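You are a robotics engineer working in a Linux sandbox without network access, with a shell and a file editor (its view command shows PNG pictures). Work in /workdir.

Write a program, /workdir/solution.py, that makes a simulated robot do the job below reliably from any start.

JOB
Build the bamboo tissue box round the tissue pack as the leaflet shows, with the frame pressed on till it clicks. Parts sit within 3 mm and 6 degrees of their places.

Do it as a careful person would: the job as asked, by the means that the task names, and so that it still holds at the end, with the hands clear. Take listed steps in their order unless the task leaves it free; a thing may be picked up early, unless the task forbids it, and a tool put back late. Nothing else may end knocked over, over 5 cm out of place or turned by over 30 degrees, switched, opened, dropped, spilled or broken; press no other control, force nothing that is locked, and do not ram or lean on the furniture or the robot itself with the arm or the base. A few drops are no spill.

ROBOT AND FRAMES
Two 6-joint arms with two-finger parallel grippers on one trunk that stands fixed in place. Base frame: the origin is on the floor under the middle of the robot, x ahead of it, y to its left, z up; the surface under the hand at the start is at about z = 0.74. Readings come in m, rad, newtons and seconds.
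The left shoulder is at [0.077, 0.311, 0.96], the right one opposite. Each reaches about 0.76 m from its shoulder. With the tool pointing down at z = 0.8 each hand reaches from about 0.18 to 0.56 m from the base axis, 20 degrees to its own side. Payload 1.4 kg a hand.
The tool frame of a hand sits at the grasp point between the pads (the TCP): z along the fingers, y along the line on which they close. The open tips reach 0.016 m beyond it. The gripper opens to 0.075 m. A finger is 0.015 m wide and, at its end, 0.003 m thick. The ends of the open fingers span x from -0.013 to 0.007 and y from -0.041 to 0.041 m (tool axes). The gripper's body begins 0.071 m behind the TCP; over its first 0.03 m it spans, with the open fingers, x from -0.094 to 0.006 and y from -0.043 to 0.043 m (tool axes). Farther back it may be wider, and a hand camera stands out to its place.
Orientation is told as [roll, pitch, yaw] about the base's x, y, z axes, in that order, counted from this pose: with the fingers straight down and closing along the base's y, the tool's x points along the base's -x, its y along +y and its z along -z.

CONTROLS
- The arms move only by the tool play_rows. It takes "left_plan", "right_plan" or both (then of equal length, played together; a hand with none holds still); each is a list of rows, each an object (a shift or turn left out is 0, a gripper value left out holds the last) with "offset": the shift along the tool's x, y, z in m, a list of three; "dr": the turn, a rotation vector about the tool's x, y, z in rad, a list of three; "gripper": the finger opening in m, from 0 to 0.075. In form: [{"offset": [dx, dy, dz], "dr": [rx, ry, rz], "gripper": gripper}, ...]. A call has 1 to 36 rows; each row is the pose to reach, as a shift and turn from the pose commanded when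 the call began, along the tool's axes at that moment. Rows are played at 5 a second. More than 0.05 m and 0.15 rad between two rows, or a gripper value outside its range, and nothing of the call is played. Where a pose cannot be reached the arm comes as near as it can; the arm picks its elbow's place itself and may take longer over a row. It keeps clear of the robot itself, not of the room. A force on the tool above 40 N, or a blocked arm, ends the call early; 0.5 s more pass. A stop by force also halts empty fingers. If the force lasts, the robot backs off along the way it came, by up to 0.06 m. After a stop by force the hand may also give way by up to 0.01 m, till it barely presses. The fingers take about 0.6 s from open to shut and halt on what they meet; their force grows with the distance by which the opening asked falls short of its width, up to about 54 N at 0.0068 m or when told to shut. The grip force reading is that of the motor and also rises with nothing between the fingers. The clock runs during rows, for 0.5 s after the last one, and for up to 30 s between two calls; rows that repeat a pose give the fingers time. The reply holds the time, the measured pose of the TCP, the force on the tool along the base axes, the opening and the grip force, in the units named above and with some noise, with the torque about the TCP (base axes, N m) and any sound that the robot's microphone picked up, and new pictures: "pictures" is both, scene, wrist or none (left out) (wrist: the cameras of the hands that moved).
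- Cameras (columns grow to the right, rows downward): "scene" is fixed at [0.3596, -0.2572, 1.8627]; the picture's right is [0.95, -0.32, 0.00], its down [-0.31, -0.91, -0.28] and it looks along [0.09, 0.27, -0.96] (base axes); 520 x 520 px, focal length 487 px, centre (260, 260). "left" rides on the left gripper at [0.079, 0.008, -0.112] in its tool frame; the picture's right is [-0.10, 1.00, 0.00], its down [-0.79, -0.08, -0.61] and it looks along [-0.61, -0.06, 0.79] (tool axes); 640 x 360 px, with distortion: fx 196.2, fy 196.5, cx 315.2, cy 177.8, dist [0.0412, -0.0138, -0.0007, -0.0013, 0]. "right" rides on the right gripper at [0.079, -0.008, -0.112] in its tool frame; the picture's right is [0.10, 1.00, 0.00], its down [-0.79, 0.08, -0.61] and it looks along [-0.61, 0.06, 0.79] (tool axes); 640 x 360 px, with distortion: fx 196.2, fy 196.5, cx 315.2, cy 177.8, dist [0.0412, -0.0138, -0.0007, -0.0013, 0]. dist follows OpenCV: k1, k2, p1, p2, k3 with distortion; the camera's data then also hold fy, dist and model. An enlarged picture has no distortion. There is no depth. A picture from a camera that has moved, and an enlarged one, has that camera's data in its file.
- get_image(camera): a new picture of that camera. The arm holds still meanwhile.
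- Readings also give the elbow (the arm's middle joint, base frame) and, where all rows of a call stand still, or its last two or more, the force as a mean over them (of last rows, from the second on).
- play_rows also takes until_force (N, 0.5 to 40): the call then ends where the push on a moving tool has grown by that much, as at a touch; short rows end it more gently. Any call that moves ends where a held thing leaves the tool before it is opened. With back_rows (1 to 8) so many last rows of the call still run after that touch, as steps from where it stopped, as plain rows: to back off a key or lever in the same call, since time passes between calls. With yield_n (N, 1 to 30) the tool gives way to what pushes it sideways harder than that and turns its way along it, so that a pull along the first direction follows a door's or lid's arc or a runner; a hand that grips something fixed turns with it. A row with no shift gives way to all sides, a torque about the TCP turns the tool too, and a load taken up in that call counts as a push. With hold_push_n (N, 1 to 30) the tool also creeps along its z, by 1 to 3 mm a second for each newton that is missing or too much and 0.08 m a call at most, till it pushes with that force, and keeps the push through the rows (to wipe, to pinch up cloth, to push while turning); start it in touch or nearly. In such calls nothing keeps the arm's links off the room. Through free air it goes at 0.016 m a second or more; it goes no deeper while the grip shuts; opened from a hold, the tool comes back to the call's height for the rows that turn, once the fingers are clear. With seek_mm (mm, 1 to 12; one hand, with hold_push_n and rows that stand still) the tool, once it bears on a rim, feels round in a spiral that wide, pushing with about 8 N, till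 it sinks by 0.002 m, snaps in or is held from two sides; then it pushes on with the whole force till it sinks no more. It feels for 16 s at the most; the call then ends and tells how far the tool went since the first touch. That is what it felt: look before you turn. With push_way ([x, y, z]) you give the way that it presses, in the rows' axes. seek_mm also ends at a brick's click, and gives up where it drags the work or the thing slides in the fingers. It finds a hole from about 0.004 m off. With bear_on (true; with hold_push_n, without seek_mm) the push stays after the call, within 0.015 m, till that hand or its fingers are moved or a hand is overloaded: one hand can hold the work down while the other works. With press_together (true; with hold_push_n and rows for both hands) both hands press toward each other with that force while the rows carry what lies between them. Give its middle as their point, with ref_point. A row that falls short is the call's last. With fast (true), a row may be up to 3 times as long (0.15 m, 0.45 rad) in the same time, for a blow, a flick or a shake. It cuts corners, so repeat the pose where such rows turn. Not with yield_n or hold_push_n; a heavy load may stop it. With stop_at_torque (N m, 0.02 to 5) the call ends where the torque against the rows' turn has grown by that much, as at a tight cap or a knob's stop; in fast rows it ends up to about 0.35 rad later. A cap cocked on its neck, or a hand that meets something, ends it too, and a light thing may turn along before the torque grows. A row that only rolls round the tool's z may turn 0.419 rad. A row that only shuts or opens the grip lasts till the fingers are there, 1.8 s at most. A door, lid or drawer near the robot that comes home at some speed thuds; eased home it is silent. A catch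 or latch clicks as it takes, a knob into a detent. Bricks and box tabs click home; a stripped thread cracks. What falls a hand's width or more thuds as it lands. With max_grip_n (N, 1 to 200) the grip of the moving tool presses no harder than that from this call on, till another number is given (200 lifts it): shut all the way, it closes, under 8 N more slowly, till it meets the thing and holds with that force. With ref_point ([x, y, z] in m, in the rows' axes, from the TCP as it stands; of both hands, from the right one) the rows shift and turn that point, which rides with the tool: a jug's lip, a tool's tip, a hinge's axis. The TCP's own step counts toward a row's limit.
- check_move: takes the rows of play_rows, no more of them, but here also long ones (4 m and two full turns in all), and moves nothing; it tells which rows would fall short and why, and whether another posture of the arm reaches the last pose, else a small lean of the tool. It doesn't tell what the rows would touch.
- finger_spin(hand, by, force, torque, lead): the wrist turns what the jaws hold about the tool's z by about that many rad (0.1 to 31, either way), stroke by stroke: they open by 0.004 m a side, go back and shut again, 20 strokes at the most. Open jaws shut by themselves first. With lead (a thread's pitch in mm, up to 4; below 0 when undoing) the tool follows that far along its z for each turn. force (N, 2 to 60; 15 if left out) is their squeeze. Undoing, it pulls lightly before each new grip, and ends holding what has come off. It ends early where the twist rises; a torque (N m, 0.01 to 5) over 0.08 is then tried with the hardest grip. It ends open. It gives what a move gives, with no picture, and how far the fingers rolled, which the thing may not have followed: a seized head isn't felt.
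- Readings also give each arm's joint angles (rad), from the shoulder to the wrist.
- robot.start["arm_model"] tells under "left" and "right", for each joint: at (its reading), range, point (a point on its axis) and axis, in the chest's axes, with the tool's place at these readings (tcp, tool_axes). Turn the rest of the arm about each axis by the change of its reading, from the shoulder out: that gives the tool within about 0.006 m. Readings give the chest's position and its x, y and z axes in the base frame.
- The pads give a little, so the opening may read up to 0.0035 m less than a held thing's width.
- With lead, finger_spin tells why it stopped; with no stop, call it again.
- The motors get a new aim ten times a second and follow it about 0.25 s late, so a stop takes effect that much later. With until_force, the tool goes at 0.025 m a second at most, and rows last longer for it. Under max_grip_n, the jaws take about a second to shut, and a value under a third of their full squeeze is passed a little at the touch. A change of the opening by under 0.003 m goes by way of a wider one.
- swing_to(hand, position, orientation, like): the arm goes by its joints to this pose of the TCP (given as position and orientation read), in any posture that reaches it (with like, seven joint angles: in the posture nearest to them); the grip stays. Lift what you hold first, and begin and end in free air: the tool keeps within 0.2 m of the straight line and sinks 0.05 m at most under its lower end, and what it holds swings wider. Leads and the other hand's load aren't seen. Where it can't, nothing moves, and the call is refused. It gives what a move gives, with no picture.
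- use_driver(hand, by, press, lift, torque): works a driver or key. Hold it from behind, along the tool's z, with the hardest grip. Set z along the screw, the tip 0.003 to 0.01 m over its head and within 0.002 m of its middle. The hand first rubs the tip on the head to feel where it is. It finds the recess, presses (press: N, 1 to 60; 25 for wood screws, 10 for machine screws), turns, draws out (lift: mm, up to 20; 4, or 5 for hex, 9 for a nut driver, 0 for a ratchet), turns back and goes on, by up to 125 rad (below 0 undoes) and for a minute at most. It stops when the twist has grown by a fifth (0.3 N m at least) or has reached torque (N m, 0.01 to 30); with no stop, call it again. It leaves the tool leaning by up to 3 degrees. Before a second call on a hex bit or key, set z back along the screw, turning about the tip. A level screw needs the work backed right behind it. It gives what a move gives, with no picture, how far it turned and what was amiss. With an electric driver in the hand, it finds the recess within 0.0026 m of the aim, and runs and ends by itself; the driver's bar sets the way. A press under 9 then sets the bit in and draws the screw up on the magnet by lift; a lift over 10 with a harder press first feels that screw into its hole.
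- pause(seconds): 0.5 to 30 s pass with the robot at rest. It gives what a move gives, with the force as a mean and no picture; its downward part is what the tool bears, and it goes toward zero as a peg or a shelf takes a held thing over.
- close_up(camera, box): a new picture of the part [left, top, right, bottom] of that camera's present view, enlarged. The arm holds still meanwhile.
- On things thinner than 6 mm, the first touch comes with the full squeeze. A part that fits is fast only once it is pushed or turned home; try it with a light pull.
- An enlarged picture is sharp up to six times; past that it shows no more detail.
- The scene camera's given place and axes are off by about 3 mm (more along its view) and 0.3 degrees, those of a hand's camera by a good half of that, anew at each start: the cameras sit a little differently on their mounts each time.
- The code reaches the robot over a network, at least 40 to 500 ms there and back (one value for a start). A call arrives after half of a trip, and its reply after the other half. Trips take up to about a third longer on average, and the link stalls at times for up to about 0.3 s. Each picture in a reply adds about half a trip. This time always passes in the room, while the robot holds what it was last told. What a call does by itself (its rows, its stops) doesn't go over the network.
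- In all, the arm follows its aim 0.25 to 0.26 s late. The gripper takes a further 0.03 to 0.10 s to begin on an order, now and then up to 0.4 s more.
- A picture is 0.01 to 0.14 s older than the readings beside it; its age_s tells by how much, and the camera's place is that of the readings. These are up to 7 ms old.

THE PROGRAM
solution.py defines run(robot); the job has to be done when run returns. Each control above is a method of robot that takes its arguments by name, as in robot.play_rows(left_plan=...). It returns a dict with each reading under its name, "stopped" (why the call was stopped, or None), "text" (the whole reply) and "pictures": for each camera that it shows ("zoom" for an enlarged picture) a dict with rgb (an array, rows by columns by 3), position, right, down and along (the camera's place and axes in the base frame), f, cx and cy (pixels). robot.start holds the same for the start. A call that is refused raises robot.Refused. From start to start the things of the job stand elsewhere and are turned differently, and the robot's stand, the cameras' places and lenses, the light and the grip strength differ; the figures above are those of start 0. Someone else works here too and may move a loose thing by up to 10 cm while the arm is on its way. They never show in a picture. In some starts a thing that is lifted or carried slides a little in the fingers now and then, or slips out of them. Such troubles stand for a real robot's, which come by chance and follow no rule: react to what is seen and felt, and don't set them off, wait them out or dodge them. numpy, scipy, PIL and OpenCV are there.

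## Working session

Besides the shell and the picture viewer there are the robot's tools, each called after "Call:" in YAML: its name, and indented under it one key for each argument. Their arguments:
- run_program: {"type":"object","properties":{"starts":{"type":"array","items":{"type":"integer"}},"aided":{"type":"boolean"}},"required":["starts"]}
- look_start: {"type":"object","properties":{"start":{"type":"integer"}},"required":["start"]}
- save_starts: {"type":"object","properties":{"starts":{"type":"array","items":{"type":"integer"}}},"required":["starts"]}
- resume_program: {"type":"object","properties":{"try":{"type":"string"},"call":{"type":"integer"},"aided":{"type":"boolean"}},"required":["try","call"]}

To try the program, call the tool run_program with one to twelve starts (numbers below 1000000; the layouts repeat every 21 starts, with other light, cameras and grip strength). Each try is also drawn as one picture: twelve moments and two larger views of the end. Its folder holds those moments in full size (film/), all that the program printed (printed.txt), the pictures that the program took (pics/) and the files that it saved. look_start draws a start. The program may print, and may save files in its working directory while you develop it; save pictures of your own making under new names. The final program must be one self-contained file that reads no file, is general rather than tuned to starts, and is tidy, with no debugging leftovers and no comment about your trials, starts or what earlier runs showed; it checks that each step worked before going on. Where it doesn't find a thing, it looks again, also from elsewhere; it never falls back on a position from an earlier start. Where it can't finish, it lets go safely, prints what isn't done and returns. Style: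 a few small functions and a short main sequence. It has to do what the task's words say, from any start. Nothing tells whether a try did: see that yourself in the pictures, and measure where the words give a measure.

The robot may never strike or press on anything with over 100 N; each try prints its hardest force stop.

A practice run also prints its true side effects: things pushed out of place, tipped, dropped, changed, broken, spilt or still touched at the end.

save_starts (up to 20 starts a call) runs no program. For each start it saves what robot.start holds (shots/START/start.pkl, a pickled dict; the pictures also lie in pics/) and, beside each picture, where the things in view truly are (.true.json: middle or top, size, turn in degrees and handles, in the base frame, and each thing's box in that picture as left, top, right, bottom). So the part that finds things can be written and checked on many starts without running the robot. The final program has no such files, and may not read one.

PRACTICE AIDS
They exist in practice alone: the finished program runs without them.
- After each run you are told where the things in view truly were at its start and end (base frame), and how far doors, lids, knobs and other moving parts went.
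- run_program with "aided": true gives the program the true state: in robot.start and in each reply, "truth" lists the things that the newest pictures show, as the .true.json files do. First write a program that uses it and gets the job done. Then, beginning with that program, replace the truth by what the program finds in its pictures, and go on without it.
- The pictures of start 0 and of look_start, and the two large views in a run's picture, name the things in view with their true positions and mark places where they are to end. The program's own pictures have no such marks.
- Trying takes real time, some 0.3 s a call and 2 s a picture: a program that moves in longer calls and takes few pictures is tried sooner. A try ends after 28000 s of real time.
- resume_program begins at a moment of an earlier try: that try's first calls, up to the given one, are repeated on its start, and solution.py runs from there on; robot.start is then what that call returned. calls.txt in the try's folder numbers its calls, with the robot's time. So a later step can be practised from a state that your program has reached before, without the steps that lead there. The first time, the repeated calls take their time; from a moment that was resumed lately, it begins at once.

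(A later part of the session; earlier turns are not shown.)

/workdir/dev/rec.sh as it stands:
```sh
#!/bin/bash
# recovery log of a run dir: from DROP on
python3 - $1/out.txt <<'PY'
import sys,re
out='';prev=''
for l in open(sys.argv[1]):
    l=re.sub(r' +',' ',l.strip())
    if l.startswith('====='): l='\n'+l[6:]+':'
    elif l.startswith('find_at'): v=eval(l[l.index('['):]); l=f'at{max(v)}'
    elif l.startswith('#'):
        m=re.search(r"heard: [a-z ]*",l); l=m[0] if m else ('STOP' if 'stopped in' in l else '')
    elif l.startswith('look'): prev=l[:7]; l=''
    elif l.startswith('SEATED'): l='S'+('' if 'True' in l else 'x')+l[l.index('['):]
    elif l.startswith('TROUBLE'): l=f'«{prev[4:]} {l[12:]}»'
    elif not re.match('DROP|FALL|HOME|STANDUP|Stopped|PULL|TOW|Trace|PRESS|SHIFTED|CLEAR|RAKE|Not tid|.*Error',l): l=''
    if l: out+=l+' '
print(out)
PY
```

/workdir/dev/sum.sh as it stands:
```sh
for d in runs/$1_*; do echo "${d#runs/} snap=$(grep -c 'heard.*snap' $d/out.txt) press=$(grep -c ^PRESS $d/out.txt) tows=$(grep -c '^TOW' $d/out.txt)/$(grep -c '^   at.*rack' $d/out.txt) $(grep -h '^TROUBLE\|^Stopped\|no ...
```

Call:
run_program:
  starts: [336,357,378,337,358,331,343,344,324,339,335,338]

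```text
start 336: the program ran to its end; ended at 832 s after 468 calls; force stops 0; side effects: none; picture: runs/040_start336/film.png
truly, at the start (base frame, m): floor board middle [0.537, 0.045, 0.751], turned 155.0 degrees; grooved post middle [0.408, 0.348, 0.794], turned -77.0 degrees; grooved post middle [0.421, 0.294, 0.794], turned 13.0 degrees; grooved post middle [0.434, 0.241, 0.794], turned 13.0 degrees; grooved post middle [0.446, 0.187, 0.794], turned 103.0 degrees; short panel middle [0.464, -0.153, 0.783], turned -115.0 degrees; short panel middle [0.503, -0.17, 0.783], turned -115.0 degrees; long panel middle [0.541, -0.188, 0.783], turned -115.0 degrees; long panel middle [0.579, -0.205, 0.783], turned -115.0 degrees; tissue pack middle [0.717, 0.124, 0.765], turned 113.0 degrees; press plate middle [0.554, 0.342, 0.745], turned -4.0 degrees; slotted lid middle [0.758, -0.108, 0.747], turned 142.0 degrees; box frame middle [0.564, -0.369, 0.746], turned 174.0 degrees; post stand middle [0.427, 0.268, 0.749], turned -77.0 degrees
truly, at the end (base frame, m): floor board middle [0.307, 0.002, 0.751], turned -135.0 degrees; grooved post middle [0.296, -0.077, 0.792], turned -135.0 degrees; grooved post middle [0.387, 0.013, 0.792], turned -45.0 degrees; grooved post middle [0.317, 0.082, 0.792], turned 45.0 degrees; grooved post middle [0.227, -0.009, 0.792], turned 134.0 degrees; short panel middle [0.262, -0.043, 0.793], turned 135.0 degrees; short panel middle [0.352, 0.048, 0.793], turned 135.0 degrees; long panel middle [0.341, -0.032, 0.793], turned -135.0 degrees; long panel middle [0.273, 0.037, 0.793], turned -135.0 degrees; tissue pack middle [0.308, 0.002, 0.781], turned -135.0 degrees; press plate middle [0.305, 0.001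, 0.811], turned 45.0 degrees; slotted lid middle [0.306, 0.002, 0.844], turned -135.0 degrees; box frame middle [0.307, 0.002, 0.837], turned -135.0 degrees

start 357: the program ran to its end; ended at 877 s after 441 calls; force stops 0; side effects: none; picture: runs/040_start357/film.png
truly, at the start (base frame, m): floor board middle [0.537, 0.045, 0.751], turned 155.0 degrees; grooved post middle [0.408, 0.348, 0.794], turned -77.0 degrees; grooved post middle [0.421, 0.294, 0.794], turned 13.0 degrees; grooved post middle [0.434, 0.241, 0.794], turned 13.0 degrees; grooved post middle [0.446, 0.187, 0.794], turned 103.0 degrees; short panel middle [0.464, -0.153, 0.783], turned -115.0 degrees; short panel middle [0.503, -0.17, 0.783], turned -115.0 degrees; long panel middle [0.541, -0.188, 0.783], turned -115.0 degrees; long panel middle [0.579, -0.205, 0.783], turned -115.0 degrees; tissue pack middle [0.717, 0.124, 0.765], turned 113.0 degrees; press plate middle [0.554, 0.342, 0.745], turned -4.0 degrees; slotted lid middle [0.758, -0.108, 0.747], turned 142.0 degrees; box frame middle [0.564, -0.369, 0.746], turned 174.0 degrees; post stand middle [0.427, 0.268, 0.749], turned -77.0 degrees; panel rack middle [0.522, -0.179, 0.75], turned -115.0 degrees
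truly, at the end (base frame, m): floor board middle [0.302, -0.005, 0.751], turned -134.0 degrees; grooved post middle [0.292, -0.084, 0.792], turned -134.0 degrees; grooved post middle [0.382, 0.007, 0.792], turned -45.0 degrees; grooved post middle [0.312, 0.075, 0.792], turned 46.0 degrees; grooved post middle [0.223, -0.016, 0.792], turned 135.0 degrees; short panel middle [0.258, -0.05, 0.793], turned 135.0 degrees; short panel middle [0.347, 0.041, 0.793], turned 136.0 degrees; long panel middle [0.337, -0.039, 0.793], turned -135.0 degrees; long panel middle [0.268, 0.03, 0.793], turned -134.0 degrees; tissue pack middle [0.302, -0.006, 0.781], turned 45.0 degrees; press plate middle [0.302, -0.005, 0.811], turned 45.0 degrees; slotted lid middle [0.301, -0.005, 0.844], turned -134.0 degrees; box frame middle [0.302, -0.005, 0.837], turned -134.0 degrees

start 378: the program ran to its end; ended at 993 s after 427 calls; force stops 0; side effects: none; picture: runs/040_start378/film.png
truly, at the start (base frame, m): floor board middle [0.537, 0.045, 0.751], turned 155.0 degrees; grooved post middle [0.408, 0.348, 0.794], turned -77.0 degrees; grooved post middle [0.421, 0.294, 0.794], turned 13.0 degrees; grooved post middle [0.434, 0.241, 0.794], turned 13.0 degrees; grooved post middle [0.446, 0.187, 0.794], turned 103.0 degrees; short panel middle [0.464, -0.153, 0.783], turned -115.0 degrees; short panel middle [0.503, -0.17, 0.783], turned -115.0 degrees; long panel middle [0.541, -0.188, 0.783], turned -115.0 degrees; long panel middle [0.579, -0.205, 0.783], turned -115.0 degrees; tissue pack middle [0.717, 0.124, 0.765], turned 113.0 degrees; press plate middle [0.554, 0.342, 0.745], turned -4.0 degrees; slotted lid middle [0.758, -0.108,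 0.747], turned 142.0 degrees; box frame middle [0.564, -0.369, 0.746], turned 174.0 degrees; post stand middle [0.427, 0.268, 0.749], turned -77.0 degrees; panel rack middle [0.522, -0.179, 0.75], turned -115.0 degrees
truly, at the end (base frame, m): floor board middle [0.298, -0.007, 0.751], turned -135.0 degrees; grooved post middle [0.288, -0.087, 0.792], turned -135.0 degrees; grooved post middle [0.378, 0.005, 0.792], turned -45.0 degrees; grooved post middle [0.308, 0.073, 0.792], turned 45.0 degrees; grooved post middle [0.218, -0.018, 0.792], turned 136.0 degrees; short panel middle [0.253, -0.052, 0.793], turned 135.0 degrees; short panel middle [0.343, 0.04, 0.793], turned 135.0 degrees; long panel middle [0.334, -0.041, 0.793], turned -135.0 degrees; long panel middle [0.263, 0.028, 0.793], turned -135.0 degrees; tissue pack middle [0.297, -0.007, 0.781], turned 45.0 degrees; press plate middle [0.298, -0.007, 0.811], turned 45.0 degrees; slotted lid middle [0.298, -0.006, 0.844], turned -134.0 degrees; box frame middle [0.298, -0.007, 0.837], turned -134.0 degrees

start 337: the program ran to its end; ended at 1053 s after 509 calls; force stops 0; side effects: none; picture: runs/040_start337/film.png
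truly, at the start (base frame, m): floor board middle [0.604, -0.033, 0.751], turned 111.0 degrees; grooved post middle [0.478, 0.292, 0.794], turned -102.0 degrees; grooved post middle [0.466, 0.238, 0.794], turned -12.0 degrees; grooved post middle [0.455, 0.184, 0.794], turned -12.0 degrees; grooved post middle [0.443, 0.13, 0.794], turned 78.0 degrees; short panel middle [0.412, -0.225, 0.783], turned -88.0 degrees; short panel middle [0.454, -0.224, 0.783], turned -88.0 degrees; long panel middle [0.496, -0.222, 0.783], turned -88.0 degrees; long panel middle [0.538, -0.22, 0.783], turned -88.0 degrees; tissue pack middle [0.737, -0.093, 0.765], turned 89.0 degrees; press plate middle [0.749, 0.349, 0.745], turned -169.0 degrees; slotted lid middle [0.708, 0.226, 0.747], turned 93.0 degrees; box frame middle [0.583, -0.405, 0.746], turned -85.0 degrees; panel rack middle [0.475, -0.223, 0.75], turned -88.0 degrees; post stand middle [0.461, 0.211, 0.749], turned -102.0 degrees
truly, at the end (base frame, m): floor board middle [0.301, 0.0, 0.751], turned -135.0 degrees; grooved post middle [0.221, -0.011, 0.792], turned 135.0 degrees; grooved post middle [0.312, 0.08, 0.792], turned 45.0 degrees; grooved post middle [0.381, 0.01, 0.792], turned -45.0 degrees; grooved post middle [0.29, -0.08, 0.792], turned -135.0 degrees; short panel middle [0.353, -0.221, 0.742], turned -89.0 degrees; short panel middle [0.256, -0.046, 0.793], turned 135.0 degrees; long panel middle [0.496, -0.222, 0.783], turned -88.0 degrees; long panel middle [0.538, -0.22, 0.783], turned -88.0 degrees; tissue pack middle [0.3, 0.0, 0.781], turned -135.0 degrees; press plate middle [0.3, 0.0, 0.811], turned -135.0 degrees; slotted lid middle [0.708, 0.226, 0.747], turned 93.0 degrees; box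 frame middle [0.583, -0.405, 0.746], turned -85.0 degrees

start 358: the program ran to its end; ended at 902 s after 529 calls; force stops 0; side effects: none; picture: runs/040_start358/film.png
truly, at the start (base frame, m): floor board middle [0.604, -0.033, 0.751], turned 111.0 degrees; grooved post middle [0.478, 0.292, 0.794], turned -102.0 degrees; grooved post middle [0.466, 0.238, 0.794], turned -12.0 degrees; grooved post middle [0.455, 0.184, 0.794], turned -12.0 degrees; grooved post middle [0.443, 0.13, 0.794], turned 78.0 degrees; short panel middle [0.412, -0.225, 0.783], turned -88.0 degrees; short panel middle [0.454, -0.224, 0.783], turned -88.0 degrees; long panel middle [0.496, -0.222, 0.783], turned -88.0 degrees; long panel middle [0.538, -0.22, 0.783], turned -88.0 degrees; tissue pack middle [0.737, -0.093, 0.765], turned 89.0 degrees; press plate middle [0.749, 0.349, 0.745], turned -169.0 degrees; slotted lid middle [0.708, 0.226, 0.747], turned 93.0 degrees; box frame middle [0.583, -0.405, 0.746], turned -85.0 degrees; panel rack middle [0.475, -0.223, 0.75], turned -88.0 degrees; post stand middle [0.461, 0.211, 0.749], turned -102.0 degrees
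truly, at the end (base frame, m): floor board middle [0.309, 0.003, 0.751], turned -135.0 degrees; grooved post middle [0.229, -0.008, 0.792], turned 134.0 degrees; grooved post middle [0.319, 0.083, 0.792], turned 45.0 degrees; grooved post middle [0.389, 0.014, 0.792], turned -44.0 degrees; grooved post middle [0.298, -0.077, 0.792], turned -136.0 degrees; short panel middle [0.264, -0.043, 0.793], turned 136.0 degrees; short panel middle [0.354, 0.048, 0.793], turned 135.0 degrees; long panel middle [0.344, -0.032, 0.793], turned 45.0 degrees; long panel middle [0.275, 0.037, 0.793], turned 45.0 degrees; tissue pack middle [0.309, 0.004, 0.781], turned 45.0 degrees; press plate middle [0.307, 0.003, 0.811], turned -135.0 degrees; slotted lid middle [0.309, 0.004, 0.844], turned -135.0 degrees; box frame middle [0.309, 0.003, 0.837], turned 45.0 degrees

start 331: the program ran to its end; ended at 992 s after 548 calls; force stops 0; side effects: none; picture: runs/040_start331/film.png
truly, at the start (base frame, m): floor board middle [0.581, 0.128, 0.751], turned 157.0 degrees; grooved post middle [0.463, 0.452, 0.794], turned -99.0 degrees; grooved post middle [0.455, 0.398, 0.794], turned -9.0 degrees; grooved post middle [0.447, 0.344, 0.794], turned -9.0 degrees; grooved post middle [0.439, 0.289, 0.794], turned 81.0 degrees; short panel middle [0.463, -0.08, 0.783], turned -91.0 degrees; short panel middle [0.505, -0.081, 0.783], turned -91.0 degrees; long panel middle [0.547, -0.081, 0.783], turned -91.0 degrees; long panel middle [0.589, -0.082, 0.783], turned -91.0 degrees; tissue pack middle [0.415, 0.186, 0.765], turned -85.0 degrees; press plate middle [0.711, 0.362, 0.745], turned 24.0 degrees; slotted lid middle [0.76, 0.052, 0.747], turned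 97.0 degrees; box frame middle [0.567, -0.287, 0.746], turned 94.0 degrees; post stand middle [0.451, 0.371, 0.749], turned -99.0 degrees; panel rack middle [0.526, -0.081, 0.75], turned -91.0 degrees
truly, at the end (base frame, m): floor board middle [0.293, 0.002, 0.751], turned 44.0 degrees; grooved post middle [0.213, -0.008, 0.792], turned 135.0 degrees; grooved post middle [0.304, 0.082, 0.792], turned 44.0 degrees; grooved post middle [0.373, 0.012, 0.792], turned -45.0 degrees; short panel middle [0.247, -0.043, 0.793], turned 134.0 degrees; short panel middle [0.339, 0.047, 0.793], turned 135.0 degrees; long panel middle [0.328, -0.033, 0.793], turned -136.0 degrees; tissue pack middle [0.292, 0.001, 0.781], turned 45.0 degrees; press plate middle [0.292, 0.002, 0.811], turned 45.0 degrees; slotted lid middle [0.293, 0.002, 0.844], turned 45.0 degrees; box frame middle [0.293, 0.002, 0.837], turned 44.0 degrees

start 343: the program ran to its end; ended at 1034 s after 510 calls; force stops 0; side effects: none; picture: runs/040_start343/film.png
truly, at the start (base frame, m): floor board middle [0.396, 0.004, 0.751], turned -155.0 degrees; grooved post middle [0.444, 0.332, 0.794], turned -75.0 degrees; grooved post middle [0.458, 0.279, 0.794], turned 15.0 degrees; grooved post middle [0.473, 0.226, 0.794], turned 15.0 degrees; grooved post middle [0.487, 0.173, 0.794], turned 105.0 degrees; short panel middle [0.457, -0.237, 0.783], turned -70.0 degrees; short panel middle [0.496, -0.222, 0.783], turned -70.0 degrees; long panel middle [0.536, -0.208, 0.783], turned -70.0 degrees; long panel middle [0.575, -0.193, 0.783], turned -70.0 degrees; tissue pack middle [0.604, -0.031, 0.765], turned 96.0 degrees; press plate middle [0.72, 0.333, 0.745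], turned -80.0 degrees; slotted lid middle [0.755, 0.088, 0.747], turned -57.0 degrees; box frame middle [0.753, -0.174, 0.746], turned 88.0 degrees; panel rack middle [0.516, -0.215, 0.75], turned -70.0 degrees; post stand middle [0.466, 0.252, 0.749], turned -75.0 degrees
truly, at the end (base frame, m): floor board middle [0.303, -0.002, 0.751], turned -135.0 degrees; grooved post middle [0.313, 0.078, 0.792], turned 45.0 degrees; grooved post middle [0.383, 0.01, 0.792], turned -45.0 degrees; grooved post middle [0.223, -0.013, 0.792], turned 136.0 degrees; short panel middle [0.258, -0.046, 0.793], turned 136.0 degrees; short panel middle [0.348, 0.044, 0.793], turned 135.0 degrees; long panel middle [0.338, -0.035, 0.793], turned -135.0 degrees; long panel middle [0.269, 0.033, 0.793], turned -135.0 degrees; tissue pack middle [0.303, -0.001, 0.781], turned 45.0 degrees; press plate middle [0.303, -0.001, 0.811], turned 45.0 degrees; slotted lid middle [0.303, -0.001, 0.844], turned -135.0 degrees; box frame middle [0.303, -0.002, 0.837], turned -134.0 degrees

start 344: the program ran to its end; ended at 1212 s after 661 calls; force stops 0; side effects: none; picture: runs/040_start344/film.png
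truly, at the start (base frame, m): floor board middle [0.734, 0.101, 0.751], turned 27.0 degrees; grooved post middle [0.496, 0.303, 0.794], turned -97.0 degrees; grooved post middle [0.489, 0.248, 0.794], turned -7.0 degrees; grooved post middle [0.483, 0.194, 0.794], turned -7.0 degrees; grooved post middle [0.476, 0.139, 0.794], turned 83.0 degrees; short panel middle [0.492, -0.158, 0.783], turned -110.0 degrees; short panel middle [0.531, -0.172, 0.783], turned -110.0 degrees; long panel middle [0.571, -0.186, 0.783], turned -110.0 degrees; long panel middle [0.61, -0.201, 0.783], turned -110.0 degrees; tissue pack middle [0.576, 0.363, 0.765], turned -95.0 degrees; press plate middle [0.374, -0.01, 0.745], turned 161.0 degrees; slotted lid middle [0.751, -0.166, 0.747], turned -26.0 degrees; box frame middle [0.45, -0.389, 0.746], turned -109.0 degrees; post stand middle [0.486, 0.221, 0.749], turned -97.0 degrees; panel rack middle [0.551, -0.179, 0.75], turned -110.0 degrees
truly, at the end (base frame, m): floor board middle [0.305, 0.004, 0.751], turned 45.0 degrees; grooved post middle [0.225, -0.007, 0.792], turned 135.0 degrees; grooved post middle [0.316, 0.084, 0.792], turned 44.0 degrees; grooved post middle [0.295, -0.076, 0.792], turned -136.0 degrees; short panel middle [0.26, -0.041, 0.793], turned 135.0 degrees; short panel middle [0.351, 0.048, 0.793], turned 135.0 degrees; long panel middle [0.34, -0.031, 0.793], turned -135.0 degrees; long panel middle [0.27, 0.039, 0.793], turned -135.0 degrees; tissue pack middle [0.306, 0.003, 0.781], turned -135.0 degrees; press plate middle [0.305, 0.003, 0.811], turned 45.0 degrees; slotted lid middle [0.305, 0.004, 0.844], turned 45.0 degrees; box frame middle [0.305, 0.004, 0.837], turned -135.0 degrees

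start 324: the program ran to its end; ended at 946 s after 498 calls; force stops 0; side effects: none; picture: runs/040_start324/film.png
truly, at the start (base frame, m): floor board middle [0.519, 0.055, 0.751], turned -9.0 degrees; grooved post middle [0.391, 0.372, 0.794], turned -108.0 degrees; grooved post middle [0.373, 0.32, 0.794], turned -18.0 degrees; grooved post middle [0.356, 0.268, 0.794], turned -18.0 degrees; grooved post middle [0.339, 0.215, 0.794], turned 72.0 degrees; short panel middle [0.469, -0.148, 0.783], turned -93.0 degrees; short panel middle [0.511, -0.15, 0.783], turned -93.0 degrees; long panel middle [0.553, -0.152, 0.783], turned -93.0 degrees; long panel middle [0.595, -0.155, 0.783], turned -93.0 degrees; tissue pack middle [0.704, 0.236, 0.765], turned -89.0 degrees; press plate middle [0.669, 0.443, 0.745], turned 174.0 degrees; slotted lid middle [0.566, 0.249, 0.747], turned 65.0 degrees; box frame middle [0.486, -0.352, 0.746], turned -141.0 degrees; post stand middle [0.365, 0.294, 0.749], turned -108.0 degrees; panel rack middle [0.532, -0.151, 0.75], turned -93.0 degrees
truly, at the end (base frame, m): floor board middle [0.305, 0.0, 0.751], turned 45.0 degrees; grooved post middle [0.225, -0.01, 0.792], turned 136.0 degrees; grooved post middle [0.315, 0.08, 0.792], turned 45.0 degrees; grooved post middle [0.385, 0.011, 0.792], turned -45.0 degrees; grooved post middle [0.295, -0.079, 0.792], turned -135.0 degrees; short panel middle [0.26, -0.044, 0.793], turned 135.0 degrees; short panel middle [0.35, 0.046, 0.793], turned 135.0 degrees; long panel middle [0.34, -0.034, 0.793], turned 45.0 degrees; long panel middle [0.27, 0.035, 0.793], turned -135.0 degrees; tissue pack middle [0.305, 0.001, 0.781], turned 45.0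 degrees; press plate middle [0.304, 0.0, 0.811], turned 45.0 degrees; slotted lid middle [0.305, 0.001, 0.844], turned 45.0 degrees; box frame middle [0.305, 0.0, 0.837], turned -135.0 degrees

start 339: the program ran to its end; ended at 760 s after 446 calls; force stops 0; side effects: none; picture: runs/040_start339/film.png
truly, at the start (base frame, m): floor board middle [0.401, 0.035, 0.751], turned 2.0 degrees; grooved post middle [0.443, 0.337, 0.794], turned -124.0 degrees; grooved post middle [0.413, 0.291, 0.794], turned -34.0 degrees; grooved post middle [0.382, 0.245, 0.794], turned -34.0 degrees; grooved post middle [0.352, 0.199, 0.794], turned 56.0 degrees; short panel middle [0.476, -0.187, 0.783], turned -98.0 degrees; short panel middle [0.517, -0.193, 0.783], turned -98.0 degrees; long panel middle [0.559, -0.199, 0.783], turned -98.0 degrees; long panel middle [0.6, -0.205, 0.783], turned -98.0 degrees; tissue pack middle [0.615, 0.457, 0.765], turned 98.0 degrees; press plate middle [0.586, 0.324, 0.745], turned 4.0 degrees; slotted lid middle [0.694, 0.028, 0.747], turned -40.0 degrees; box frame middle [0.527, -0.429, 0.746], turned 5.0 degrees; post stand middle [0.397, 0.268, 0.749], turned -124.0 degrees; panel rack middle [0.538, -0.196, 0.75], turned -98.0 degrees
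truly, at the end (base frame, m): floor board middle [0.302, -0.007, 0.751], turned 45.0 degrees; grooved post middle [0.222, -0.018, 0.792], turned 135.0 degrees; grooved post middle [0.382, 0.005, 0.792], turned -45.0 degrees; grooved post middle [0.312, 0.073, 0.792], turned 46.0 degrees; grooved post middle [0.291, -0.087, 0.792], turned -135.0 degrees; short panel middle [0.256, -0.053, 0.793], turned 136.0 degrees; short panel middle [0.347, 0.039, 0.793], turned 136.0 degrees; long panel middle [0.336, -0.041, 0.793], turned -135.0 degrees; long panel middle [0.267, 0.026, 0.793], turned 45.0 degrees; tissue pack middle [0.302, -0.007, 0.781], turned -134.0 degrees; press plate middle [0.301, -0.006, 0.811], turned 46.0 degrees; slotted lid middle [0.302, -0.006, 0.844], turned -135.0 degrees; box frame middle [0.302, -0.007, 0.837], turned 45.0 degrees

start 335: the program ran to its end; ended at 950 s after 529 calls; force stops 0; side effects: none; picture: runs/040_start335/film.png
truly, at the start (base frame, m): floor board middle [0.555, 0.115, 0.751], turned 175.0 degrees; grooved post middle [0.414, 0.321, 0.794], turned -97.0 degrees; grooved post middle [0.407, 0.266, 0.794], turned -7.0 degrees; grooved post middle [0.4, 0.212, 0.794], turned -7.0 degrees; grooved post middle [0.393, 0.157, 0.794], turned 83.0 degrees; short panel middle [0.464, -0.118, 0.783], turned -95.0 degrees; short panel middle [0.506, -0.122, 0.783], turned -95.0 degrees; long panel middle [0.548, -0.125, 0.783], turned -95.0 degrees; long panel middle [0.59, -0.129, 0.783], turned -95.0 degrees; tissue pack middle [0.694, -0.008, 0.765], turned -1.0 degrees; press plate middle [0.591, 0.352, 0.745], turned -179.0 degrees; slotted lid middle [0.761, 0.178, 0.747],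 turned -89.0 degrees; box frame middle [0.477, -0.349, 0.746], turned 21.0 degrees; post stand middle [0.403, 0.239, 0.749], turned -97.0 degrees; panel rack middle [0.527, -0.124, 0.75], turned -95.0 degrees
truly, at the end (base frame, m): floor board middle [0.297, -0.002, 0.751], turned -135.0 degrees; grooved post middle [0.217, -0.012, 0.792], turned 135.0 degrees; grooved post middle [0.308, 0.079, 0.792], turned 45.0 degrees; grooved post middle [0.377, 0.009, 0.792], turned -47.0 degrees; grooved post middle [0.286, -0.082, 0.792], turned -135.0 degrees; short panel middle [0.252, -0.046, 0.793], turned 135.0 degrees; short panel middle [0.343, 0.045, 0.793], turned 135.0 degrees; long panel middle [0.331, -0.036, 0.793], turned -135.0 degrees; long panel middle [0.263, 0.034, 0.793], turned -135.0 degrees; tissue pack middle [0.297, -0.001, 0.781], turned 45.0 degrees; press plate middle [0.296, -0.003, 0.811], turned -135.0 degrees; slotted lid middle [0.298, -0.002, 0.844], turned 45.0 degrees; box frame middle [0.297, -0.002, 0.837], turned 45.0 degrees

start 338: the program ran to its end; ended at 864 s after 484 calls; force stops 0; side effects: none; picture: runs/040_start338/film.png
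truly, at the start (base frame, m): floor board middle [0.474, -0.057, 0.751], turned 163.0 degrees; grooved post middle [0.599, 0.261, 0.794], turned -126.0 degrees; grooved post middle [0.567, 0.217, 0.794], turned -36.0 degrees; grooved post middle [0.534, 0.172, 0.794], turned -36.0 degrees; grooved post middle [0.502, 0.127, 0.794], turned 54.0 degrees; short panel middle [0.401, -0.255, 0.783], turned -76.0 degrees; short panel middle [0.441, -0.245, 0.783], turned -76.0 degrees; long panel middle [0.482, -0.235, 0.783], turned -76.0 degrees; long panel middle [0.523, -0.225, 0.783], turned -76.0 degrees; tissue pack middle [0.678, -0.143, 0.765], turned 47.0 degrees; press plate middle [0.711, 0.251, 0.745], turned 101.0 degrees; slotted lid middle [0.759, 0.066, 0.747], turned -88.0 degrees; box frame middle [0.575, -0.442, 0.746], turned -40.0 degrees; panel rack middle [0.462, -0.24, 0.75], turned -76.0 degrees; post stand middle [0.55, 0.194, 0.749], turned -126.0 degrees
truly, at the end (base frame, m): floor board middle [0.302, -0.007, 0.751], turned -135.0 degrees; grooved post middle [0.223, -0.017, 0.792], turned 135.0 degrees; grooved post middle [0.313, 0.073, 0.792], turned 45.0 degrees; grooved post middle [0.382, 0.004, 0.792], turned -46.0 degrees; grooved post middle [0.292, -0.086, 0.792], turned -135.0 degrees; short panel middle [0.258, -0.052, 0.793], turned 135.0 degrees; short panel middle [0.348, 0.038, 0.793], turned 135.0 degrees; long panel middle [0.337, -0.041, 0.793], turned 45.0 degrees; long panel middle [0.268, 0.028, 0.793], turned 45.0 degrees; tissue pack middle [0.303, -0.007, 0.781], turned 45.0 degrees; press plate middle [0.302, -0.007, 0.811], turned -135.0 degrees; slotted lid middle [0.302, -0.008, 0.844], turned 45.0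 degrees; box frame middle [0.302, -0.007, 0.837], turned 45.0 degrees
```

```bash
cd /workdir; cp -r src dev/src_bak14; bash dev/sum.sh 040 | cut -c1-900; echo; grep -v "^    #" runs/040_start337/out.txt | grep -B12 -A14 -m1 "TROUBLE the short" | cut -c1-260; grep -B8 -m1 "TROUBLE the short" runs/040_start337/out.txt | cut -c1-300
```

```text
040_start324 snap=1 press=0 tows=2/2  1 the pack is not where it was; 1 the frame slipped out;
040_start331 snap=1 press=0 tows=3/5  1 pulled astray; 1 the lid slipped out; 1 the rack has been moved;
040_start335 snap=1 press=0 tows=2/2  1 the plate does not sit in its place;
040_start336 snap=1 press=0 tows=0/0 
040_start337 snap=0 press=0 tows=0/0  1 the fingers met something above the pack; 1 the plate slipped out; 1 the short slipped out; 4 the short is not where it was; 1 as the short is not where it was. Not done: fit sho;
040_start338 snap=1 press=0 tows=0/0 
040_start339 snap=1 press=0 tows=2/2 
040_start343 snap=1 press=0 tows=2/2 
040_start344 snap=1 press=1 tows=0/0  1 the plate slipped out; 1 pulled astray; 1 the board slipped out;
040_start357 snap=1 press=0 tows=0/0 
040_start358 snap=1 press=0 tows=0/0 
040_start378 snap=1 press=0 tows=0/0 

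   tried [ 0.5  0.1 -0.1] grip [ 0.5 -0.2  1.2  0.1 -0.2  0.1]
   down -2 top -0.8 off [0. 0. 0.] [ 0.6  0.  -0.8  0.1  0.  -0.1] [ 1.5 -0.7  5.6]
   down -2 top -0.8 off [0. 0. 0.] [ 0.6  0.  -0.8  0.1  0.  -0.1] [ 0.99 -1.42  4.97]
  look084 l tool [ 0.2  0.3 -0.6 -0.1 -0.   0.1] | board 0.90/83 [-0.1 -0.1 -0.   0.   0.  -0. ] | plate 0.80/133 [ 0.3 -0.1 -1.1  0.3 -0.2 -0.3]
SEATED plate True [ 0.3 -0.3 -1.1  0.1 -0.3 -0.2]
===== short
PLAN short ('right', 0.0, array([ 0. ,  0. , 76.6]), 0.0) None
  look085 r tool [-0.5 -0.9  0.7  0.4 -0.2  0.1] | rack 0.98/202 [ 0.2  1.1  0.  -0.   0.   0. ]
  look086 r tool [ 0.2  0.6  0.1 -0.2  0.  -0.1] | short 0.85/56 [-0.3 -0.2  0.   0.  -0.  -0. ]
   at [ 0.8 -0.7 -0.4 -0.2 -0.1 -0.2] short 0.8 0
   wide short 0.86 0.86 2.1 [-0.8  0.2 -0.4 -0.1  0.3 -0.1]
  look087 r tool [-0.3  1.  -0.5 -0.1  0.1  0.2] | short 0.86/43 [ 0.2 -0.8  0.3  0.2 -0.1  0.1]
TROUBLE the short slipped out
still frame 0.96 [-0.   2.4  0.   0.   0.  -0. ]
still lid 0.95 [-0.5  0.1  0.   0.   0.  -0.1]
still stand 0.97 [ 0.4 -0.3  0.   0.   0.  -0.2]
still rack 0.88 [ 0.1  0.9  0.   0.  -0.   0. ]
still board 0.93 [1.7 0.5 0.  0.  0.  0.1]
   find_at short [(0.16, 4)]
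   find_at short [(0.06, 1), (0.06, 1), (0.46, 3), (0.43, 3)]
   find_at short [(0.73, 5), (0.73, 5)]
SURVEY missing [] ['short']
   find_at short [(0.18, 4)]
   find_at short [(0.06, 3), (0.07, 3), (0.41, 3), (0.4, 3)]
   find_at short [(0.74, 5), (0.74, 5)]
SURVEY missing [] ['short']
SURVEY missing [] ['short']
    #402 t817.2 play_ r n6 {'until_force': 12} [0.413, -0.224, 0.8239] F [0.3, 0.0, 1.0] gap 0.0159 0.1 
   at [ 0.8 -0.7 -0.4 -0.2 -0.1 -0.2] short 0.8 0
    #403 t818.4 play_ r n1 {'max_grip_n': 200} [0.4127, -0.2241, 0.8232] F [-0.9, 0.0, -0.4] gap 0.0032 50.8 
    #404 t820.2 play_ r n5  [0.4123, -0.2241, 0.8435] F [0.8, -0.1, -1.7] gap 0.0032 51.0 
   wide short 0.86 0.86 2.1 [-0.8  0.2 -0.4 -0.1  0.3 -0.1]
  look087 r tool [-0.3  1.  -0.5 -0.1  0.1  0.2] | short 0.86/43 [ 0.2 -0.8  0.3  0.2 -0.1  0.1]
    #407 t825.0 play_ r n36  [0.3881, -0.1918, 0.9484] F [-1.5, -0.6, 0.1] gap 0.0001 39.7 ['stopped in row 9 (right hand): the held thing left the tool; the commanded pose is now the measured one']
    #408 t826.2 play_ r n1  [0.388, -0.1916, 0.9484] F [-0.2, 0.9, 0.9] gap 0.0161 0.1 
TROUBLE the short slipped out
```

View /workdir/runs/040_start337/film.png

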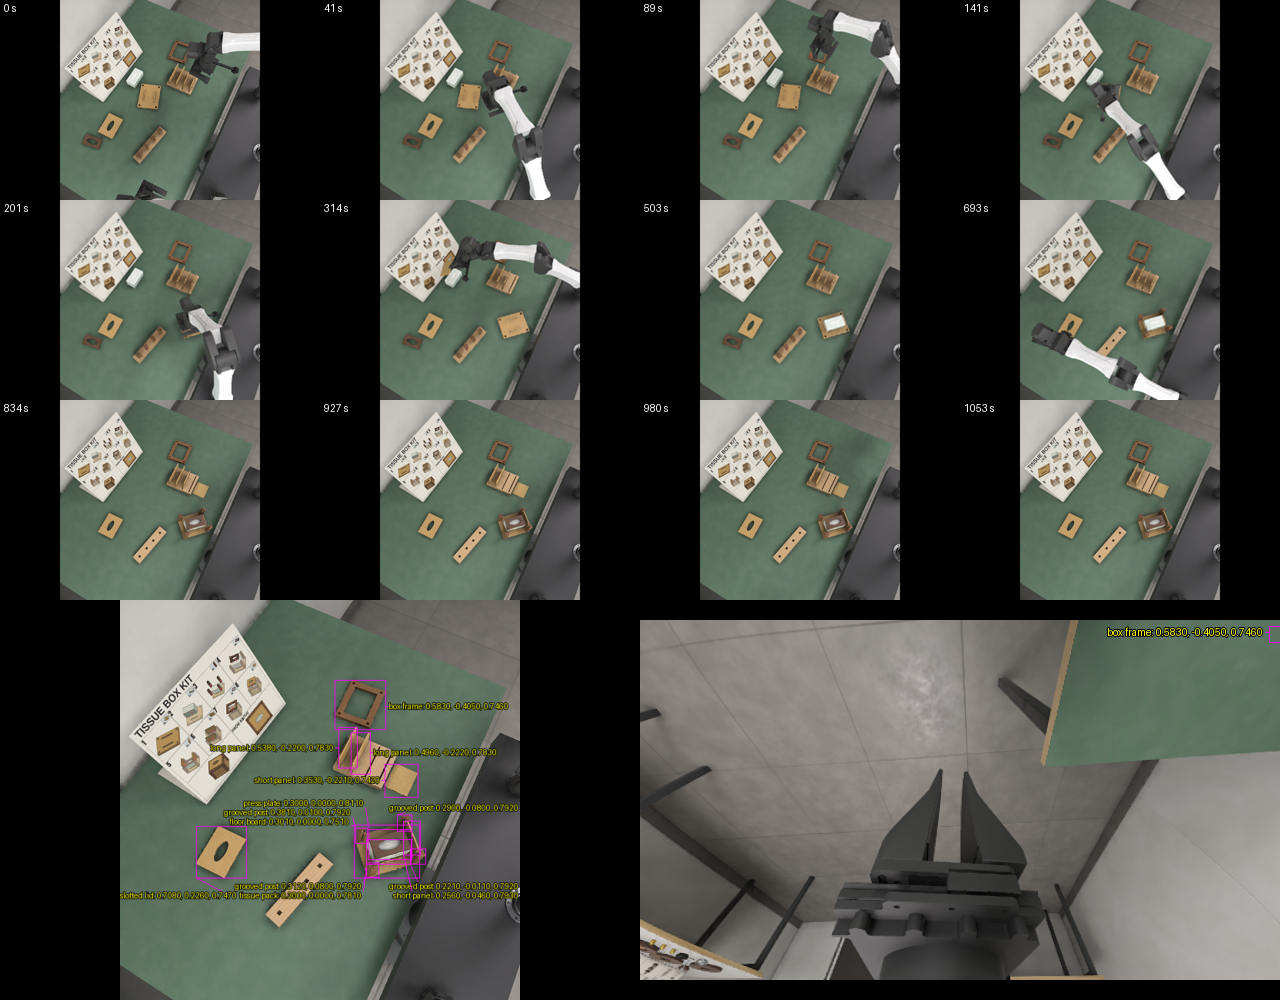

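```bash
cd /workdir && for s in 331 335 344 324 336; do echo "== $s"; dev/rec.sh runs/040_start$s | sed 's/S\[[^]]*\]/S/g' | cut -c1-420 | tr '\n' '|'; echo; done; grep -v "^    #" runs/040_start335/out.txt | grep -B12 -A12 -m1 "TROUBLE the plate" | cut -c1-200; echo; grep -v "^    #" runs/040_start331/out.txt | tail -32 | cut -c1-200; cat runs/040_*/printed.txt
```

```text
== 331
|pack: S |post: RAKE left [ 0. 109. 0.] 0.8 «027 ed astray» S |post: RAKE left [-105.29 28.21 0. ] 0.92 S |post: S |post: S |plate: STOP STOP S |short: S |short: S |long: S |long: TOW rack right [-42.4 -42.4] S |frame: heard: snap S |lid: heard: thud «098 lid slipped out» at(0.15, 5) at(0.58, 14) |lid: S TOW rack right [39.4 35.9] «110 rack has been moved» TOW rack right [40.1 35.5] STOP STOP |
== 335
STOP STOP |pack: S |post: RAKE left [-109. 0. 0.] 0.8 S |post: S |post: S |post: S |plate: S S «060 plate does not sit in its place» at(0.89, 1) |plate: HOME? plate [-3.4 4.5 -0. 0. 0. -0. ] S |short: S |short: S |long: S |long: TOW rack right [-31.8 -31.8] S |frame: heard: snap S |lid: S TOW rack right [27.6 23.2] |
== 344
CLEAR plate [ 0.38 -0.2 ] STOP «013 plate slipped out» at(0.98, 29) at(0.29, 19) CLEAR plate [ 0.38 -0.2 ] PULL left [-73.54 73.54 0. ] 0.6 «021 ed astray» STOP STOP STOP «029 board slipped out» at(0.13, 19) STOP STOP |pack: S |post: S |post: S |post: S |post: S |plate: S |short: RAKE right [-24.04 -24.04 0. ] 1.02 S |short: RAKE right [-25.36 -94.66 0. ] 0.6 S |long: S |long: S |frame: S PRESS 0 0.0495 heard: snap |lid: S |
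== 324
STOP STOP |pack: PULL left [ 1.92 -97.98 0. ] 0.75 «017 pack is not where it was» |pack: PULL left [-63.96 -2.26 0. ] 0.8 PULL left [ -1.88 -52.97 0. ] 0.55 PULL left [-103.43 10.87 0. ] 0.75 S |post: S |post: S |post: S |post: S |plate: S |short: S |short: S |long: S |long: TOW rack right [-30. 0.] S |frame: STOP «093 frame slipped out» at(0.99, 4) |frame: heard: snap S |lid: S TOW rack right [24.9 -0.4] |
== 336
STOP STOP |pack: PULL left [-100.24 -42.81 0. ] 1.02 S |post: S |post: S |post: S |post: S |plate: S |short: RAKE right [-39.5 68.42 0. ] 1.02 S |short: RAKE right [-94.4 54.5 0. ] 0.8 S |long: S |long: S |frame: heard: snap S |lid: PULL right [-100.46 26.92 0. ] 0.8 S |
  look056 l tool [-0.6  0.2  0.   0.2  0.3 -0.1] | plate 0.89/132 [ 0.5 -0.1 -0.7 -0.2 -0.4 -0.2]
   wide plate 0.84 0.85 2.3 [-0.2 -0.1  0.8  0.2 -0.5  0.1]
  look057 l tool [ 0.5 -1.1  0.4  0.6 -0.9  0. ] | board 0.90/36 [-0.3  0.7 -0.  -0.  -0.  -0.1] | plate 0.84/102 [-0.2 -0.2 -0.5 -0.2  0.3 -0.1]
   wide plate 0.7 0.7 3.5 [-0.2 -0.2  1.   0.3 -0.5  0.2]
  look058 l tool [-0.2 -0.3  0.   0.  -0.2 -0. ] | board 0.90/40 [ 0.1  0.2 -0.   0.   0.   0. ] | plate 0.70/105 [-0.3 -0.1 -0.6 -0.2  0.4 -0.2]
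   tried [-0.5 -0.4 -0.1] grip [-0.5 -0.1 -0.   0.2 -0.4  0.2]
   down -2 top -0.3 off [0. 0. 0.] [ 0.1 -0.9 -0.4  0.2  0.  -0.2] [ 0.3 -0.3  4.6]
   down -2 top -0.2 off [0. 0. 0.] [ 0.1 -0.9 -0.3  0.2  0.  -0.2] [ 0.46 -0.49  5.5 ]
  look059 l tool [ 0.3  0.4 -0.1  0.1  0.   0. ] | board 0.94/57 [-0.2 -0.3  0.  -0.  -0.  -0. ] | plate 0.80/133 [-4.1  4.   0.2  0.3 -0.2 -0.2]
SEATED plate True [ 0.3  5.8  0.2  0.1 -0.4 -0.1]
  look060 l tool [ 0.   0.2 -0.2 -0.2  0.2  0. ] | board 0.85/55 [-0.  -0.2  0.  -0.  -0.  -0.1] | plate 0.81/140 [-3.9  4.1  0.1  0.2 -0.1 -0.1]
SEATED plate True [ 0.3  5.7  0.1  0.  -0.2  0. ]
TROUBLE the plate does not sit in its place
still frame 0.96 [ 1.2  0.7  0.  -0.   0.  -0.2]
still lid 0.92 [-1.   1.4  0.   0.  -0.   0.3]
still stand 0.94 [ 0.7 -0.5  0.  -0.  -0.  -0. ]
still rack 0.91 [ 0.9  0.7  0.   0.   0.  -0. ]
still board 0.93 [ 1.4  0.3  0.   0.   0.  -0.1]
   find_at plate [(0.89, 1)]
SURVEY missing [] []
===== plate
  look061 l tool [-0.5 -0.2 -0.1 -0.4  0.4 -0.1] | plate 0.83/125 [ 0.5  0.4 -0.3  0.7  0.4  0. ]
  look062 l tool [-0.  -0.6 -0.1  0.2 -0.  -0. ] | plate 0.74/146 [ 0.1  0.4 -0.5 -0.1  0.4  0.1]
HOME? plate [-3.4  4.5 -0.   0.   0.  -0. ]
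PLAN plate ('left', 0.0, array([ 0. ,  0. , 17.1]), 0.0) None

   wide lid 0.79 0.79 -0.6 [-0.9  1.1  0.4  0.4 -0.6  0.1]
  look102 l tool [ 0.4 -0.8  1.6  0.4 -0.1  0.2] | lid 0.79/140 [ 1.1 -0.9  0.4 -0.6  0.2 -0.4]
  look103 l tool [-0.1  1.3 -1.  -0.2  0.1  0.2] | lid 0.89/170 [ 0.7 -0.5  0.  -0.   0.   0.9]
PLAN lid ('left', 0.0, array([ 0. , 30. , 23.1]), 0.0) None
  look104 l tool [ 0.1  0.6  1.4 -0.1 -0.1 -0.2] | lid 0.91/158 [ 0.6  0.3  0.   0.  -0.  -0.5]
  look105 l tool [ 0.2 -0.8 -0.5  0.1  0.1 -0. ] | lid 0.91/150 [-0.1  0.1 -0.  -0.   0.   0. ]
   at [ 0.1 -0.3  0.8  0.   0.1 -0. ] lid -0.3 0
   wide lid 0.97 0.97 0.5 [ 0.3 -0.  -0.4  0.  -0.1 -0. ]
  look106 l tool [-0.   0.2 -0.6 -0.   0.   0.1] | lid 0.97/121 [-0.3 -0.1  0.4 -0.1 -0.1  0. ]
   wide lid 0.9 0.9 -0.7 [ 0.3 -0.  -0.4 -0.   0.  -0. ]
  look107 l tool [-0.4 -0.7 -0.3  0.2 -0.3 -0.1] | board 0.97/60 [ 0.3  0.4  0.   0.  -0.   0.2] | lid 0.90/103 [-0.1 -0.2  0.3 -0.  -0.1  0. ]
   wide lid 0.85 0.85 -2.0 [ 0.3  0.1 -0.4 -0.1  0.  -0. ]
  look108 l tool [-0.6 -0.8  0.2  0.1 -0.1 -0.1] | board 0.97/62 [ 0.2  0.3  0.  -0.   0.  -0. ] | lid 0.85/100 [-0.2 -0.2  0.3 -0.  -0.   0. ]
   tried [0.2 0.8 0.2] grip [-0.3  0.   0.   0.  -0.2 -0. ]
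   down 0 top 1.1 off [0. 0. 0.] [ 0.1  0.4  0.7 -0.2 -0.3  0.2] [-0.6  0.5 -0.2]
   down -2 top 0.2 off [0. 0. 0.] [ 0.3  0.5 -0.2 -0.2 -0.3  0.2] [-1.   1.4  3.4]
  look109 l tool [ 0.2  0.1 -0.3  0.1 -0.   0. ] | board 0.94/30 [-0.1 -0.   0.  -0.   0.  -0.1] | lid 0.73/111 [-0.2  0.2 -0.   0.2 -0.4  0.2]
SEATED lid True [ 0.1  0.2 -0.  -0.1 -0.4  0.2]
TOW rack right [39.4 35.9]
  look110 r tool [-0.8  0.   0.6  0.3  0.1  0.1] | rack 0.85/305 [-0.6  0.4 -0.  -0.  -0.   0.2]
TROUBLE the rack has been moved
still stand 0.94 [ 0.9 -0.6  0.   0.  -0.  -0. ]
still rack 0.96 [ 0.4 -0.   0.   0.   0.  -0.3]
still board 0.74 [-1.1  1.9  0.  -0.  -0.   0.1]
SURVEY missing [] []
TOW rack right [40.1 35.5]
  look111 r tool [-0.5 -0.2 -0.3 -0.  -0.2  0. ] | rack 0.99/265 [ 0.2  0.2  0.  -0.  -0.  -0.1]
  look112 r tool [ 0.7 -0.5  0.2 -0.  -0.1  0. ] | rack 0.99/314 [-0.1 -0.   0.  -0.  -0.   0.1]
   at [ 1.1 -1.9  6.2 -0.2 -0.  -0.3] rack -1.2 0
   at [ 0.3 -2.3 -1.9 -0.3  0.1 -0.2] rack 0.9 0
  look113 r tool [-0.   0.5 -0.5 -0.1  0.1 -0. ] | rack 0.99/301 [ 2.6 -1.8  0.  -0.  -0.  -1.4]
real 844 cpu 116
```

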